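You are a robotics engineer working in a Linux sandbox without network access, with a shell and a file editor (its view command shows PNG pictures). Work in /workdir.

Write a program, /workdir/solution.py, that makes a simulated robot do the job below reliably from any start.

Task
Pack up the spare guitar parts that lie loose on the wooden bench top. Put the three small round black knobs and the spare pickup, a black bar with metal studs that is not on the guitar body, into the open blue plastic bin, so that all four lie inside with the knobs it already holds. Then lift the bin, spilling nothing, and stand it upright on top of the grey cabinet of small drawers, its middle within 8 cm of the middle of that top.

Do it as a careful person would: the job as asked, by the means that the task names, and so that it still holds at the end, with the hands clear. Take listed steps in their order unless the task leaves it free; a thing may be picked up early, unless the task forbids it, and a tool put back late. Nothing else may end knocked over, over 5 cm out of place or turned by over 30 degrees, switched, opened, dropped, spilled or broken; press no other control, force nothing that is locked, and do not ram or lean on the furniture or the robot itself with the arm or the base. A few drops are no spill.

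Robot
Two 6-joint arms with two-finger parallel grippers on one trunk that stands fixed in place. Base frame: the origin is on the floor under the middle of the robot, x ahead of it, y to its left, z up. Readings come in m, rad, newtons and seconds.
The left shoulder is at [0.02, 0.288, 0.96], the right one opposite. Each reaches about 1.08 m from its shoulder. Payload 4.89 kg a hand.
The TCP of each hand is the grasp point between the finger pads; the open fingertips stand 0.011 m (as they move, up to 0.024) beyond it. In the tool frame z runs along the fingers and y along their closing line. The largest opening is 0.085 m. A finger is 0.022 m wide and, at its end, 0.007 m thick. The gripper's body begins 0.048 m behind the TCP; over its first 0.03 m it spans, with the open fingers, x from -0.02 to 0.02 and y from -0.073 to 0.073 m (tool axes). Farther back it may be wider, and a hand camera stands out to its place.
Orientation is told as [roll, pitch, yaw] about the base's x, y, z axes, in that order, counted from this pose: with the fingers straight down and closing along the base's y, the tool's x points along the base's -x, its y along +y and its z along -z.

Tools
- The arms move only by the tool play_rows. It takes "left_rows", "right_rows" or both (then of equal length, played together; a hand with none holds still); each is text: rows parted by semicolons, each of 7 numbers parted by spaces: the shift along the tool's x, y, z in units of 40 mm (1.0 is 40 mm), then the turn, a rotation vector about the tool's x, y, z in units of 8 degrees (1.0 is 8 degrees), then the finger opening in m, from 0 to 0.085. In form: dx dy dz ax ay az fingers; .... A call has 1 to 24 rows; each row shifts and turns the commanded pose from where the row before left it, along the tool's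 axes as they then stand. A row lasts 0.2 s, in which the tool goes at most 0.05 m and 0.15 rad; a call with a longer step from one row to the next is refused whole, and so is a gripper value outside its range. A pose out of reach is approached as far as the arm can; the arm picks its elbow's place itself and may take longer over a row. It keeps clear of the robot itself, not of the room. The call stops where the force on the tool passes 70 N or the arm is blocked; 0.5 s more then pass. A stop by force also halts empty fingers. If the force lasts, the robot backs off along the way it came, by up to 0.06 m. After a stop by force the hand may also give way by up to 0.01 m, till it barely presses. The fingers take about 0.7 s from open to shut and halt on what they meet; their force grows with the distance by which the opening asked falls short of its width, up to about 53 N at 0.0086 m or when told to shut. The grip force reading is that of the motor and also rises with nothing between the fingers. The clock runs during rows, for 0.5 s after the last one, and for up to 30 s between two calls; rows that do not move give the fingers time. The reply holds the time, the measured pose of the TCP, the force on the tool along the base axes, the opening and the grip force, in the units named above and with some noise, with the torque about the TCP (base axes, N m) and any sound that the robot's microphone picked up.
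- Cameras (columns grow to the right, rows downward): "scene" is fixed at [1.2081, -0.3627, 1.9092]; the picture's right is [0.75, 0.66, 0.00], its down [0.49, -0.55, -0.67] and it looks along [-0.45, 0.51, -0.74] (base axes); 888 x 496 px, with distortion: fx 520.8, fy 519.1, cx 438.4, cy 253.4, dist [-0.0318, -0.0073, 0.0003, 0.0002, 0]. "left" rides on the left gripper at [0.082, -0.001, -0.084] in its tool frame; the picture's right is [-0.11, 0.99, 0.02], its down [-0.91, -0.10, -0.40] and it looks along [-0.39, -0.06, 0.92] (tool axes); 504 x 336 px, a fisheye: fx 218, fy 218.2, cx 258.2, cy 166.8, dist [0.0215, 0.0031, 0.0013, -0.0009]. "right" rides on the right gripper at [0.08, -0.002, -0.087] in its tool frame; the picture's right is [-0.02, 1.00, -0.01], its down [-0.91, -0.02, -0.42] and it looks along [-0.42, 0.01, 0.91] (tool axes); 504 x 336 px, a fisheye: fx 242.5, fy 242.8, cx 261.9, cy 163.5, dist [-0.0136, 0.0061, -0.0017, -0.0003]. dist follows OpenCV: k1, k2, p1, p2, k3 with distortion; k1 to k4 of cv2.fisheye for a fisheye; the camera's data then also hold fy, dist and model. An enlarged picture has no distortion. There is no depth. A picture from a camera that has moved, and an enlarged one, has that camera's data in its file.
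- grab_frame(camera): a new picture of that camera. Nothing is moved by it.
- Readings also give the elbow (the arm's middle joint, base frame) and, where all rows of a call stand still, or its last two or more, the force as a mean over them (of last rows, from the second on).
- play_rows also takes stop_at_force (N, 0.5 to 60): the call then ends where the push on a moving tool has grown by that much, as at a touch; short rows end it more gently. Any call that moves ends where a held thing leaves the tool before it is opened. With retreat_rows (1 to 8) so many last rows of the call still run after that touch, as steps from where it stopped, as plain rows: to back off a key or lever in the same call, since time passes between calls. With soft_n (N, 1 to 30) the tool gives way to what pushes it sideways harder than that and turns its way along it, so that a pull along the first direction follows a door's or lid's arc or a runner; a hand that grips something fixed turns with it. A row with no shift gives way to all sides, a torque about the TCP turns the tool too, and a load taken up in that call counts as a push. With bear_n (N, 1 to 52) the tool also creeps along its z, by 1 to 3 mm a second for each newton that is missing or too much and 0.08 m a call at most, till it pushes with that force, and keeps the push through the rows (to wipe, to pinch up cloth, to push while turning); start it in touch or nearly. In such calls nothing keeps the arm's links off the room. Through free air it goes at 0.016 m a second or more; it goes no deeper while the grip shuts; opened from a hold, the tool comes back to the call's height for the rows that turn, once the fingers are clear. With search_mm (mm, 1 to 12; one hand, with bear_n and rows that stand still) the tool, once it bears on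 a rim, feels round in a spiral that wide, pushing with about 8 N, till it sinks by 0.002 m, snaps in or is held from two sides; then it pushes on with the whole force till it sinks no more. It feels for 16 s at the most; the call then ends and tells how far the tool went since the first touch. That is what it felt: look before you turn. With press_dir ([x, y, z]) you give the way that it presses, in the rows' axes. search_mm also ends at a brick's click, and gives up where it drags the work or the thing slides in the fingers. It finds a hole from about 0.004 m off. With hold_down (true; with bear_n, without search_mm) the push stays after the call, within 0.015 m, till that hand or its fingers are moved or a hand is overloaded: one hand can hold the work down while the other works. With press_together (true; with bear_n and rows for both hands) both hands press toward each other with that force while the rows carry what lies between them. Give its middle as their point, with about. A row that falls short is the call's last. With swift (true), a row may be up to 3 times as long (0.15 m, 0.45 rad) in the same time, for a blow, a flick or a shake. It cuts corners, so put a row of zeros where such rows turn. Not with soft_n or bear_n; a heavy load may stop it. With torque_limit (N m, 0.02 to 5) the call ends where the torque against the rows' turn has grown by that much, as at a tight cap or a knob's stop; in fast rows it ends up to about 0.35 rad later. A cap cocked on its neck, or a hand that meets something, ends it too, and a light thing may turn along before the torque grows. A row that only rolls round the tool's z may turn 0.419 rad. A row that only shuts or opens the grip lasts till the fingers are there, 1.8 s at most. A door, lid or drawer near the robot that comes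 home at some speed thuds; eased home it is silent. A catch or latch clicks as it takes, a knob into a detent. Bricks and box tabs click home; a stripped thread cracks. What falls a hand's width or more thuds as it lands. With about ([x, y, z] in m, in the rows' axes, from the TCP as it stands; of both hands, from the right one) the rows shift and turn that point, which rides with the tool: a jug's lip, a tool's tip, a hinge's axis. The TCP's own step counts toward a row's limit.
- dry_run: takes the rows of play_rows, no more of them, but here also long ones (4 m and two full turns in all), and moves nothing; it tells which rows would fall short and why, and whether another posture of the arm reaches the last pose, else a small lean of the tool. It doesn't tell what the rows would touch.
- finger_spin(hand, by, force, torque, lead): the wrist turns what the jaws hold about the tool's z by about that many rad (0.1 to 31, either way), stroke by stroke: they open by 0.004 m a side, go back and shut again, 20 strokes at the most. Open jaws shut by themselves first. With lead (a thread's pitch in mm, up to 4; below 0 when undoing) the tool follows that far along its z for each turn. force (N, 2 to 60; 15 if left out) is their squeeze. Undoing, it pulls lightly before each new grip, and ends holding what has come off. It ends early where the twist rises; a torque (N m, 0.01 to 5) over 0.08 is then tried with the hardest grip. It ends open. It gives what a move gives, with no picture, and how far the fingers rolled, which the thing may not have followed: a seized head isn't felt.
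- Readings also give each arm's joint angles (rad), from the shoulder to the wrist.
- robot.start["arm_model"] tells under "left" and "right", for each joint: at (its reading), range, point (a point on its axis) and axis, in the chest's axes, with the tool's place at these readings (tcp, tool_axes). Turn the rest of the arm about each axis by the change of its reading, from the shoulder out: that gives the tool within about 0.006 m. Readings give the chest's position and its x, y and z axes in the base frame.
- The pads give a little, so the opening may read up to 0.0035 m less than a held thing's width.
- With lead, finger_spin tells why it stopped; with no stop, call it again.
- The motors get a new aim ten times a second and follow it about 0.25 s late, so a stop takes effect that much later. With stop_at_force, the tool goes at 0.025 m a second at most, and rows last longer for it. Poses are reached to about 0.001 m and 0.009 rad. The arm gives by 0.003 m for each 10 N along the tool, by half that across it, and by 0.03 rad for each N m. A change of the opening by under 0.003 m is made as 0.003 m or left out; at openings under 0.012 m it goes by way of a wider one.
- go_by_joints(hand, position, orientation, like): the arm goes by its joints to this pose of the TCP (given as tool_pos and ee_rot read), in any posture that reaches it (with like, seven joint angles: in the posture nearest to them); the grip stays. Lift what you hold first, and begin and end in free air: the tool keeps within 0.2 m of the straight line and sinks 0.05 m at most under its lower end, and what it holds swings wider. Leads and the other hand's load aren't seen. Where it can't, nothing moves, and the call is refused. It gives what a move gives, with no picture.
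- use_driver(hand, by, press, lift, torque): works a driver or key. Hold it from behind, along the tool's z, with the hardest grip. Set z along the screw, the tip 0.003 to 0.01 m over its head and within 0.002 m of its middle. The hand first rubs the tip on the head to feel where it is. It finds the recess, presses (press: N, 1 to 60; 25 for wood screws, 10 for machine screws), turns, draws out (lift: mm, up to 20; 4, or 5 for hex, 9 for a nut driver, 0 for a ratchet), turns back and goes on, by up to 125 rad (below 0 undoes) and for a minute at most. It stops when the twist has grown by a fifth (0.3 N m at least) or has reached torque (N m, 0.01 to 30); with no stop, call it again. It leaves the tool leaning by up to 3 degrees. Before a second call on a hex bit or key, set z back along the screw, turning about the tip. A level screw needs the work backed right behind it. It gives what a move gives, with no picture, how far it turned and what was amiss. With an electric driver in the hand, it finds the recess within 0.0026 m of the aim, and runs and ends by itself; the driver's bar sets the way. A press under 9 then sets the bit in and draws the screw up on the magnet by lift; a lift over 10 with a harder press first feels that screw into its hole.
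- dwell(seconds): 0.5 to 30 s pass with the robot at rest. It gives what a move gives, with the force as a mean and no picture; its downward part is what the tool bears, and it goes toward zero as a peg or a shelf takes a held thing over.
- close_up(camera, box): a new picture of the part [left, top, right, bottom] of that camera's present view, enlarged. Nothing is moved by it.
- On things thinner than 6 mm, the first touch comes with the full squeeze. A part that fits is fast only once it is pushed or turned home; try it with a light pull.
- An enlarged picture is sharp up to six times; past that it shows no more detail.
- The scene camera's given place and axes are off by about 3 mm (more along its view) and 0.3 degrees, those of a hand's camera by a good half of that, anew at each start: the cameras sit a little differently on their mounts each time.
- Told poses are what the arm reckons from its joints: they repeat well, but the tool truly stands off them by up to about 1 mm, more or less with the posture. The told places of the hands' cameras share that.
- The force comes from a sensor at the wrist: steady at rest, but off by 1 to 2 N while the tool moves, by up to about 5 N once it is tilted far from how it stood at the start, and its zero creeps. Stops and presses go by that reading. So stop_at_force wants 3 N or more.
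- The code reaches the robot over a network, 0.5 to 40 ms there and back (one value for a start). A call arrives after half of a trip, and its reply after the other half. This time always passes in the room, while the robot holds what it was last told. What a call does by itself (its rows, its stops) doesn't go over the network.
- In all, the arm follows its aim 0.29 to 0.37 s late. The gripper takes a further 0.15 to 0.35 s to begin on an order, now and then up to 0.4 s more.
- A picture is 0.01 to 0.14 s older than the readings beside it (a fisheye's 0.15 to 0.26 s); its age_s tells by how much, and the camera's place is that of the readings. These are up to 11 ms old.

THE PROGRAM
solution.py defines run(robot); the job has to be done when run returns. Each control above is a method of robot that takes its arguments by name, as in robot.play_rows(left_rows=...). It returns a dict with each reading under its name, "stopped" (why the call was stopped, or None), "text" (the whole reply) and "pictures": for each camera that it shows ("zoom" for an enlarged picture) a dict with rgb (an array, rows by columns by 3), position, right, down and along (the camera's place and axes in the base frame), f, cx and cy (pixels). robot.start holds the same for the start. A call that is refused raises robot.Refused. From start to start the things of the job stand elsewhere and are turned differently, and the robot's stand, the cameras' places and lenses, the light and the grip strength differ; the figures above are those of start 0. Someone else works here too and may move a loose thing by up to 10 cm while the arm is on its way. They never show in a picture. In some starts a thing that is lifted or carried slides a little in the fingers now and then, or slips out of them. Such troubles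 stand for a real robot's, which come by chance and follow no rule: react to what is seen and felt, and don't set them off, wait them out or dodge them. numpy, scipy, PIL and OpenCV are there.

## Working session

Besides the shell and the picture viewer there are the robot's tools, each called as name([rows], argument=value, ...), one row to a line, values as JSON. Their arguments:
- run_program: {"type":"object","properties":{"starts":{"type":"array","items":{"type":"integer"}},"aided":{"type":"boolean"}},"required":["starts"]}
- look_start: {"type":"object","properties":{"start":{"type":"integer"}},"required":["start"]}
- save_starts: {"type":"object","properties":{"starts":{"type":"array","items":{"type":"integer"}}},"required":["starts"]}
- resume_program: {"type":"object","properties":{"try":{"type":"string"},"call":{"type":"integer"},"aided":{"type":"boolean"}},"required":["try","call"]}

Start 0 reads:
clock: 0.0
left_tool_pos: [0.3347, 0.1966, 1.3228]
left_ee_rot: [0.0, 0.0, 0.004]
left_force: [0.0, 0.0, 0.0]
left_torque: [0.0, 0.0, 0.0]
left_width: 0.0853
left_grip_force: 0.2
left_joint angles: [0.295, -0.267, 0.0, 1.318, 1.051, 1.571, 0.297]
left_elbow: [-0.0491, 0.4461, 1.3701]
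right_tool_pos: [0.3527, -0.1618, 1.3234]
right_ee_rot: [0.002, -0.003, 0.0]
right_force: [0.0, 0.0, 0.0]
right_torque: [0.0, 0.0, 0.0]
right_width: 0.0853
right_grip_force: 0.1
right_joint angles: [0.372, -0.185, 0.0, 1.258, 1.075, 1.571, 0.374]
right_elbow: [-0.016, -0.4418, 1.3777]
chest position: [0.0001, -0.0001, 0.96]
chest axes: [[1.0, 0.0, 0.0], [0.0, 1.0, 0.0], [0.0, 0.0, 1.0]]
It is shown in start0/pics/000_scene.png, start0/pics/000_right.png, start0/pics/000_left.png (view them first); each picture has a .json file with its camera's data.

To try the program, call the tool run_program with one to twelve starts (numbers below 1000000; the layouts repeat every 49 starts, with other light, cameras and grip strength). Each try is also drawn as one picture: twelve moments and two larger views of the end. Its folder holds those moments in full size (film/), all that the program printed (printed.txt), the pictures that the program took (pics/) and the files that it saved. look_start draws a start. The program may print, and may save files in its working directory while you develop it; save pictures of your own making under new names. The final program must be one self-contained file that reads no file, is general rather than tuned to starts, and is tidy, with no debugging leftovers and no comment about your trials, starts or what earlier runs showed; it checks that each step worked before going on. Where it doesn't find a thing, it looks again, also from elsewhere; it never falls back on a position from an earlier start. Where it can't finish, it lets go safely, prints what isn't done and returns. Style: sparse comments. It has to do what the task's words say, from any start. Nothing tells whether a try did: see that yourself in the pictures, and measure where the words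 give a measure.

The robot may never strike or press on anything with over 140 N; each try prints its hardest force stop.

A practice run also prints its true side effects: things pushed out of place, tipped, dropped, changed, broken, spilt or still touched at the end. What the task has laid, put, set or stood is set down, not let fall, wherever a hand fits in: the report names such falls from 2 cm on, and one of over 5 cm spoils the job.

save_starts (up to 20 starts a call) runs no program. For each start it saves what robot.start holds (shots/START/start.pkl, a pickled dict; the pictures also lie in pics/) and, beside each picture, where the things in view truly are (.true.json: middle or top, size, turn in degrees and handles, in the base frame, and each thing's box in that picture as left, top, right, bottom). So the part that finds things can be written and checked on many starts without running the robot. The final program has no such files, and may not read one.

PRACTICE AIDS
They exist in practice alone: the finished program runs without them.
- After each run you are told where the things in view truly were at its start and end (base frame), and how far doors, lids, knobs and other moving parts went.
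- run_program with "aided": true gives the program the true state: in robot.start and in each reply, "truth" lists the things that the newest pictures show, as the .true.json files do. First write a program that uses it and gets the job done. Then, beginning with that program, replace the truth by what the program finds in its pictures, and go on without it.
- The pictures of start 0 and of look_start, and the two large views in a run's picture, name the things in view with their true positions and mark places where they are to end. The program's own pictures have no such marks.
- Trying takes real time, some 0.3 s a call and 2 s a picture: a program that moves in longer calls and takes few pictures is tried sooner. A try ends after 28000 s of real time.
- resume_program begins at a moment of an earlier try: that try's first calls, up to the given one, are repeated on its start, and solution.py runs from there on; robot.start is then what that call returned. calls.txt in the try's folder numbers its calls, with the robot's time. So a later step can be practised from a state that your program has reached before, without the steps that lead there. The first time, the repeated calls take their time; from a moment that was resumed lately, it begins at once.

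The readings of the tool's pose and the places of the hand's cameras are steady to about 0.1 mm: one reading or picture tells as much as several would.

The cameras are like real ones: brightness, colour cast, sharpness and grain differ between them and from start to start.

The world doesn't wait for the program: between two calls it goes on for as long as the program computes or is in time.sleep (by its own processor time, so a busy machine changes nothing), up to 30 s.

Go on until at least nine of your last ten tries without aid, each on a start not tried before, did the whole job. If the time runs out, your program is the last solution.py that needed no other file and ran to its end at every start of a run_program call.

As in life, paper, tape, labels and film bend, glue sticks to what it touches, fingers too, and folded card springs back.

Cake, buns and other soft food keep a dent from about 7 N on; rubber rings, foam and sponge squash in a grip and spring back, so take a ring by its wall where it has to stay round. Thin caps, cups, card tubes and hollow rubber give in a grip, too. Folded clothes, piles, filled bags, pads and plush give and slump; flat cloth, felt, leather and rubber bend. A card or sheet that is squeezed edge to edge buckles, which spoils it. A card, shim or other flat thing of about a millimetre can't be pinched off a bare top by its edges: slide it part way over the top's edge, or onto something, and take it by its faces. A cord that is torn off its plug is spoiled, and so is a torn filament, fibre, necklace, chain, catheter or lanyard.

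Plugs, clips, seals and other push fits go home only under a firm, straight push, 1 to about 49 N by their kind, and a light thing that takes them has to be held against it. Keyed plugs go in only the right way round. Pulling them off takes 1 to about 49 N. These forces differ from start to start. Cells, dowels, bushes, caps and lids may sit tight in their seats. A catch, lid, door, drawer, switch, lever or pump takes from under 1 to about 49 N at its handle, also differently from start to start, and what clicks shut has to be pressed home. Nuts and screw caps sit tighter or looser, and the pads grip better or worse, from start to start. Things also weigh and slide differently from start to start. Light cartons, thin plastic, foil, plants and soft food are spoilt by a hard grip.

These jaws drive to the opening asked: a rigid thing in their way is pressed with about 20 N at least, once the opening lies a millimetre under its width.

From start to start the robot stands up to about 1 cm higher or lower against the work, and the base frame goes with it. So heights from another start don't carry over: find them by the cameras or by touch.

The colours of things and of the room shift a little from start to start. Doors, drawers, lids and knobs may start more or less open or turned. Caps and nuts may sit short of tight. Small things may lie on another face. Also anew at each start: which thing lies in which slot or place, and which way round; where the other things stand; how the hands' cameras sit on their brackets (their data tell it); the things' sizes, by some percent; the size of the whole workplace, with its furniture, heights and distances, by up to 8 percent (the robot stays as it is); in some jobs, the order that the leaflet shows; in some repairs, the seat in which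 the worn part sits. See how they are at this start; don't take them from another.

View /workdir/start0/pics/000_scene.png

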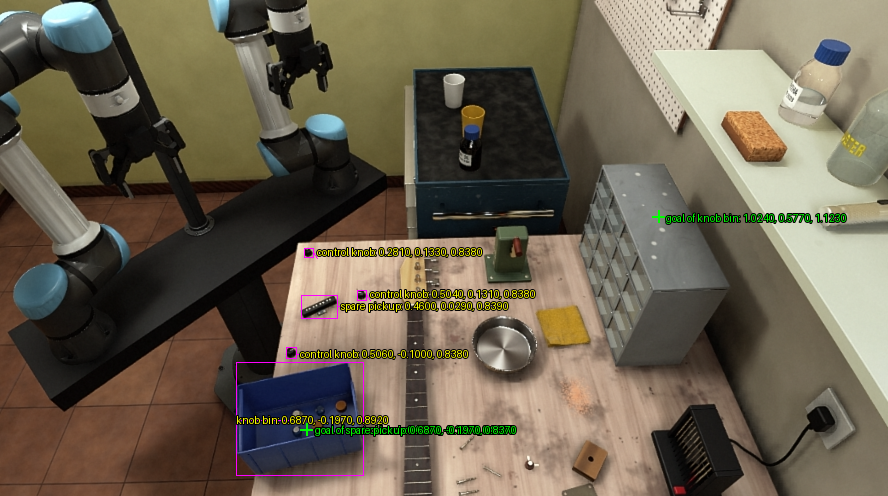

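View /workdir/start0/pics/000_right.png

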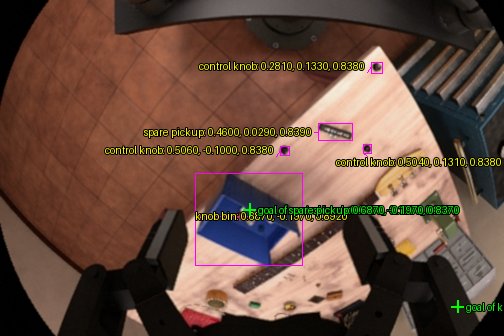

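View /workdir/start0/pics/000_left.png

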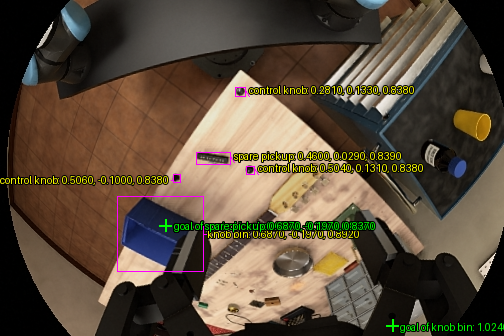

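```bash
cd /workdir; ls -laR . | head -50; cat start0/pics/*.json; nproc; free -g; python3 -c "import cv2, scipy, numpy; print(cv2.__version__, scipy.__version__, numpy.__version__)"; pip list 2>/dev/null
```

```text
.:
total 16
drwxr-xr-x  4 agent agent 4096 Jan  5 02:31 .
drwxr-xr-x 22 root  root  4096 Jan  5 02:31 ..
drwxr-xr-x  2 agent agent 4096 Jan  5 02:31 pics
drwxr-xr-x  3 agent agent 4096 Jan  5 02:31 start0

./pics:
total 8
drwxr-xr-x 2 agent agent 4096 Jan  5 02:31 .
drwxr-xr-x 4 agent agent 4096 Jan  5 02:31 ..

./start0:
total 12
drwxr-xr-x 3 agent agent 4096 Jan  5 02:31 .
drwxr-xr-x 4 agent agent 4096 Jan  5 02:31 ..
drwxr-xr-x 2 agent agent 4096 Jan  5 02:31 pics

./start0/pics:
total 1092
drwxr-xr-x 2 agent agent   4096 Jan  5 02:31 .
drwxr-xr-x 3 agent agent   4096 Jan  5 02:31 ..
-rw-r--r-- 1 agent agent    276 Jan  1  1970 000_left.json
-rw-r--r-- 1 agent agent 254643 Jan  1  1970 000_left.png
-rw-r--r-- 1 agent agent    276 Jan  1  1970 000_right.json
-rw-r--r-- 1 agent agent 241462 Jan  1  1970 000_right.png
-rw-r--r-- 1 agent agent    276 Jan  1  1970 000_scene.json
-rw-r--r-- 1 agent agent 597158 Jan  1  1970 000_scene.png
{"position": [0.2527, 0.1953, 1.4066], "right": [0.1105, 0.9937, -0.0196], "down": [0.9145, -0.0939, 0.3935], "along": [0.3892, -0.0614, -0.9191], "f": 218.0, "cx": 258.2, "cy": 166.8, "fy": 218.2, "dist": [0.0215, 0.0031, 0.0013, -0.0009], "model": "fisheye", "age_s": 0.214}{"position": [0.2739, -0.1638, 1.4111], "right": [0.0154, 0.9998, 0.015], "down": [0.9062, -0.0203, 0.4224], "along": [0.4226, 0.0071, -0.9063], "f": 242.5, "cx": 261.9, "cy": 163.5, "fy": 242.8, "dist": [-0.0136, 0.0061, -0.0017, -0.0003], "model": "fisheye", "age_s": 0.166}{"position": [1.2081, -0.3627, 1.9092], "right": [0.7505, 0.6609, 0.0], "down": [0.4884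, -0.5546, -0.6737], "along": [-0.4453, 0.5056, -0.739], "f": 520.8, "cx": 438.4, "cy": 253.4, "fy": 519.1, "dist": [-0.0318, -0.0073, 0.0003, 0.0002, 0], "model": "radial", "age_s": 0.038}2
               total        used        free      shared  buff/cache   available
Mem:               3           0           3           0           0           3
Swap:              0           0           0
4.12.0 1.16.1 2.3.5
```

save_starts(starts=[0,1,2,3,4,5,6,7,8,9,10,11,12,13,14,15,16,17,18,19])

```text
shots/0: start.pkl, pics/000_scene.true.json, pics/000_right.true.json, pics/000_left.true.json
shots/1: start.pkl, pics/000_scene.true.json, pics/000_right.true.json, pics/000_left.true.json
shots/2: start.pkl, pics/000_scene.true.json, pics/000_right.true.json, pics/000_left.true.json
shots/3: start.pkl, pics/000_scene.true.json, pics/000_right.true.json, pics/000_left.true.json
shots/4: start.pkl, pics/000_scene.true.json, pics/000_right.true.json, pics/000_left.true.json
shots/5: start.pkl, pics/000_scene.true.json, pics/000_right.true.json, pics/000_left.true.json
shots/6: start.pkl, pics/000_scene.true.json, pics/000_right.true.json, pics/000_left.true.json
shots/7: start.pkl, pics/000_scene.true.json, pics/000_right.true.json, pics/000_left.true.json
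shots/8: start.pkl, pics/000_scene.true.json, pics/000_right.true.json, pics/000_left.true.json
shots/9: start.pkl, pics/000_scene.true.json, pics/000_right.true.json, pics/000_left.true.json
shots/10: start.pkl, pics/000_scene.true.json, pics/000_right.true.json, pics/000_left.true.json
shots/11: start.pkl, pics/000_scene.true.json, pics/000_right.true.json, pics/000_left.true.json
shots/12: start.pkl, pics/000_scene.true.json, pics/000_right.true.json, pics/000_left.true.json
shots/13: start.pkl, pics/000_scene.true.json, pics/000_right.true.json, pics/000_left.true.json
shots/14: start.pkl, pics/000_scene.true.json, pics/000_right.true.json, pics/000_left.true.json
shots/15: start.pkl, pics/000_scene.true.json, pics/000_right.true.json, pics/000_left.true.json
shots/16: start.pkl, pics/000_scene.true.json, pics/000_right.true.json, pics/000_left.true.json
shots/17: start.pkl, pics/000_scene.true.json, pics/000_right.true.json, pics/000_left.true.json
shots/18: start.pkl, pics/000_scene.true.json, pics/000_right.true.json, pics/000_left.true.json
shots/19: start.pkl, pics/000_scene.true.json, pics/000_right.true.json, pics/000_left.true.json
```

```bash
cd /workdir; ls -R shots/0; cat shots/0/pics/000_scene.true.json; echo; cat shots/0/pics/000_left.true.json; python3 -c "
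import pickle
d=pickle.load(open('shots/0/start.pkl','rb'))
for k,v in d.items():
    if k=='pictures':
        for c,p in v.items(): print(c,{a:(b if a!='rgb' else b.shape) for a,b in p.items()})
    else: print(k,v)
"
```

```text
shots/0:
pics
start.pkl

shots/0/pics:
000_left.json
000_left.png
000_left.true.json
000_right.json
000_right.png
000_right.true.json
000_scene.json
000_scene.png
000_scene.true.json
{"time_s": 0.0, "things": [{"name": "control knob", "centre": [0.504, 0.131, 0.838], "size": [0.023, 0.023, 0.016], "yaw": -131.0, "tilt": 0, "foot_top_z": [0.831, 0.846], "box": [357, 290, 366, 300]}, {"name": "knob bin", "centre": [0.687, -0.197, 0.892], "size": [0.146, 0.229, 0.122], "yaw": 146.0, "tilt": 0, "foot_top_z": [0.831, 0.952], "handles": [[0.75, -0.105, 0.894]], "box": [236, 362, 363, 475]}, {"name": "control knob", "centre": [0.281, 0.133, 0.838], "size": [0.023, 0.023, 0.016], "yaw": 166.0, "tilt": 0, "foot_top_z": [0.831, 0.846], "box": [304, 248, 313, 257]}, {"name": "control knob", "centre": [0.506, -0.1, 0.838], "size": [0.023, 0.023, 0.016], "yaw": 62.0, "tilt": 0, "foot_top_z": [0.831, 0.846], "box": [286, 347, 296, 358]}, {"name": "spare pickup", "centre": [0.46, 0.029, 0.839], "size": [0.092, 0.029, 0.018], "yaw": 74.0, "tilt": 0, "foot_top_z": [0.831, 0.848], "box": [301, 295, 337, 318]}, {"name": "parts cabinet top", "top": [1.024, 0.577, 1.123], "size": [0.378, 0.144], "yaw": -46.0}]}
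{"time_s": 0.0, "things": [{"name": "control knob", "centre": [0.504, 0.131, 0.838], "size": [0.023, 0.023, 0.016], "yaw": -131.0, "tilt": 0, "foot_top_z": [0.831, 0.846], "box": [246, 166, 254, 174]}, {"name": "knob bin", "centre": [0.687, -0.197, 0.892], "size": [0.146, 0.229, 0.122], "yaw": 146.0, "tilt": 0, "foot_top_z": [0.831, 0.952], "handles": [[0.75, -0.105, 0.894]], "box": [117, 196, 203, 271]}, {"name": "control knob", "centre": [0.281, 0.133, 0.838], "size": [0.023, 0.023, 0.016], "yaw": 166.0, "tilt": 0, "foot_top_z": [0.831, 0.846], "box": [235, 87, 245, 96]}, {"name": "control knob", "centre": [0.506, -0.1, 0.838], "size": [0.023, 0.023, 0.016], "yaw": 62.0, "tilt": 0, "foot_top_z": [0.831, 0.846], "box": [173, 174, 180, 182]}, {"name": "spare pickup", "centre": [0.46, 0.029, 0.839], "size": [0.092, 0.029, 0.018], "yaw": 74.0, "tilt": 0, "foot_top_z": [0.831, 0.848], "box": [196, 152, 230, 164]}, {"name": "parts cabinet top", "top": [1.024, 0.577, 1.123], "size": [0.378, 0.144], "yaw": -46.0}]}stopped None
text clock: 0.0
left_tool_pos: [0.3347, 0.1966, 1.3228]
left_ee_rot: [0.0, 0.0, 0.004]
left_force: [0.0, 0.0, 0.0]
left_torque: [0.0, 0.0, 0.0]
left_width: 0.0853
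left_grip_force: 0.2
left_joint angles: [0.295, -0.267, 0.0, 1.318, 1.051, 1.571, 0.297]
left_elbow: [-0.0491, 0.4461, 1.3701]
right_tool_pos: [0.3527, -0.1618, 1.3234]
right_ee_rot: [0.002, -0.003, 0.0]
right_force: [0.0, 0.0, 0.0]
right_torque: [0.0, 0.0, 0.0]
right_width: 0.0853
right_grip_force: 0.1
right_joint angles: [0.372, -0.185, 0.0, 1.258, 1.075, 1.571, 0.374]
right_elbow: [-0.016, -0.4418, 1.3777]
chest position: [0.0001, -0.0001, 0.96]
chest axes: [[1.0, 0.0, 0.0], [0.0, 1.0, 0.0], [0.0, 0.0, 1.0]]
clock 0.0
left_tool_pos [0.3347, 0.1966, 1.3228]
left_ee_rot [0.0, 0.0, 0.004]
left_force [0.0, 0.0, 0.0]
left_torque [0.0, 0.0, 0.0]
left_width 0.0853
left_grip_force 0.2
left_joint angles [0.295, -0.267, 0.0, 1.318, 1.051, 1.571, 0.297]
left_elbow [-0.0491, 0.4461, 1.3701]
right_tool_pos [0.3527, -0.1618, 1.3234]
right_ee_rot [0.002, -0.003, 0.0]
right_force [0.0, 0.0, 0.0]
right_torque [0.0, 0.0, 0.0]
right_width 0.0853
right_grip_force 0.1
right_joint angles [0.372, -0.185, 0.0, 1.258, 1.075, 1.571, 0.374]
right_elbow [-0.016, -0.4418, 1.3777]
chest position [0.0001, -0.0001, 0.96]
chest axes [[1.0, 0.0, 0.0], [0.0, 1.0, 0.0], [0.0, 0.0, 1.0]]
scene {'position': array([ 1.2081, -0.3627,  1.9092]), 'right': array([0.7505, 0.6609, 0.    ]), 'down': array([ 0.4884, -0.5546, -0.6737]), 'along': array([-0.4453,  0.5056, -0.739 ]), 'f': 520.8, 'cx': 438.4, 'cy': 253.4, 'fy': 519.1, 'dist': array([-0.0318, -0.0073,  0.0003,  0.0002,  0.    ]), 'model': 'radial', 'age_s': 0.038, 'rgb': (496, 888, 3)}
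right {'position': array([ 0.2739, -0.1638,  1.4111]), 'right': array([0.0154, 0.9998, 0.015 ]), 'down': array([ 0.9062, -0.0203,  0.4224]), 'along': array([ 0.4226,  0.0071, -0.9063]), 'f': 242.5, 'cx': 261.9, 'cy': 163.5, 'fy': 242.8, 'dist': array([-0.0136,  0.0061, -0.0017, -0.0003]), 'model': 'fisheye', 'age_s': 0.166, 'rgb': (336, 504, 3)}
left {'position': array([0.2527, 0.1953, 1.4066]), 'right': array([ 0.1105,  0.9937, -0.0196]), 'down': array([ 0.9145, -0.0939,  0.3935]), 'along': array([ 0.3892, -0.0614, -0.9191]), 'f': 218.0, 'cx': 258.2, 'cy': 166.8, 'fy': 218.2, 'dist': array([ 0.0215,  0.0031,  0.0013, -0.0009]), 'model': 'fisheye', 'age_s': 0.214, 'rgb': (336, 504, 3)}
arm_model {'left': {'at': [0.29461, -0.26704, 0.0, 1.31737, 1.05034, 1.57027, 0.29723], 'range': [[-2.96706, 2.96706], [-1.65806, 1.95477], [0.0, 0.0], [0.03491, 2.86234], [-1.15192, 4.76475], [-2.96706, 2.96706], [-3.05433, 3.05433]], 'point': [[0.06, 0.42, 0.0], [0.0199, 0.2879, 0.0], [0.0199, 0.2879, 0.0], [-0.0494, 0.4459, 0.4099], [0.2761, 0.3471, 0.6049], [0.2392, 0.2256, 0.6049], [0.3349, 0.1965, 0.5048]], 'axis': [[0.0, 0.0, -1.0], [0.2903, 0.9569, 0.0], [0.0, 0.0, 0.0], [0.2903, 0.9569, 0.0], [-0.2903, -0.9569, 0.0], [0.9569, -0.2903, -0.0001], [0.0002, 0.0005, 1.0]], 'slides': [False, False, False, False, False, False, False], 'tcp': [0.3349, 0.1964, 0.3628], 'tool_axes': [[-1.0, -0.0026, 0.0002], [-0.0026, 1.0, -0.0005], [-0.0002, -0.0005, -1.0]]}, 'right': {'at': [0.3721, -0.1857, 0.0, 1.25838, 1.07565, 1.57097, 0.37263], 'range': [[-2.96706, 2.96706], [-1.65806, 1.95477], [0.0, 0.0], [0.03491, 2.86234], [-1.15192, 4.76475], [-2.96706, 2.96706], [-3.05433, 3.05433]], 'point': [[0.06, -0.42, 0.0], [0.0098, -0.2914, 0.0], [0.0098, -0.2914, 0.0], [-0.0157, -0.442, 0.4177], [0.3051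, -0.3168, 0.605], [0.259, -0.1985, 0.605], [0.3524, -0.1621, 0.5053]], 'axis': [[0.0, 0.0, 1.0], [-0.3635, 0.9316, 0.0], [0.0, 0.0, 0.0], [-0.3635, 0.9316, 0.0], [0.3635, -0.9316, 0.0], [-0.9316, -0.3635, -0.003], [0.0028, 0.001, -1.0]], 'slides': [False, False, False, False, False, False, False], 'tcp': [0.3528, -0.1619, 0.3632], 'tool_axes': [[-1.0, 0.0006, -0.0028], [0.0006, 1.0, 0.001], [0.0028, 0.001, -1.0]]}}
```

save_starts(starts=[20,21,22,23,24,25,26,27,28,29,30,31,32,33,34,35,36,37,38])

```text
shots/20: start.pkl, pics/000_scene.true.json, pics/000_right.true.json, pics/000_left.true.json
shots/21: start.pkl, pics/000_scene.true.json, pics/000_right.true.json, pics/000_left.true.json
shots/22: start.pkl, pics/000_scene.true.json, pics/000_right.true.json, pics/000_left.true.json
shots/23: start.pkl, pics/000_scene.true.json, pics/000_right.true.json, pics/000_left.true.json
shots/24: start.pkl, pics/000_scene.true.json, pics/000_right.true.json, pics/000_left.true.json
shots/25: start.pkl, pics/000_scene.true.json, pics/000_right.true.json, pics/000_left.true.json
shots/26: start.pkl, pics/000_scene.true.json, pics/000_right.true.json, pics/000_left.true.json
shots/27: start.pkl, pics/000_scene.true.json, pics/000_right.true.json, pics/000_left.true.json
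shots/28: start.pkl, pics/000_scene.true.json, pics/000_right.true.json, pics/000_left.true.json
shots/29: start.pkl, pics/000_scene.true.json, pics/000_right.true.json, pics/000_left.true.json
shots/30: start.pkl, pics/000_scene.true.json, pics/000_right.true.json, pics/000_left.true.json
shots/31: start.pkl, pics/000_scene.true.json, pics/000_right.true.json, pics/000_left.true.json
shots/32: start.pkl, pics/000_scene.true.json, pics/000_right.true.json, pics/000_left.true.json
shots/33: start.pkl, pics/000_scene.true.json, pics/000_right.true.json, pics/000_left.true.json
shots/34: start.pkl, pics/000_scene.true.json, pics/000_right.true.json, pics/000_left.true.json
shots/35: start.pkl, pics/000_scene.true.json, pics/000_right.true.json, pics/000_left.true.json
shots/36: start.pkl, pics/000_scene.true.json, pics/000_right.true.json, pics/000_left.true.json
shots/37: start.pkl, pics/000_scene.true.json, pics/000_right.true.json, pics/000_left.true.json
shots/38: start.pkl, pics/000_scene.true.json, pics/000_right.true.json, pics/000_left.true.json
```

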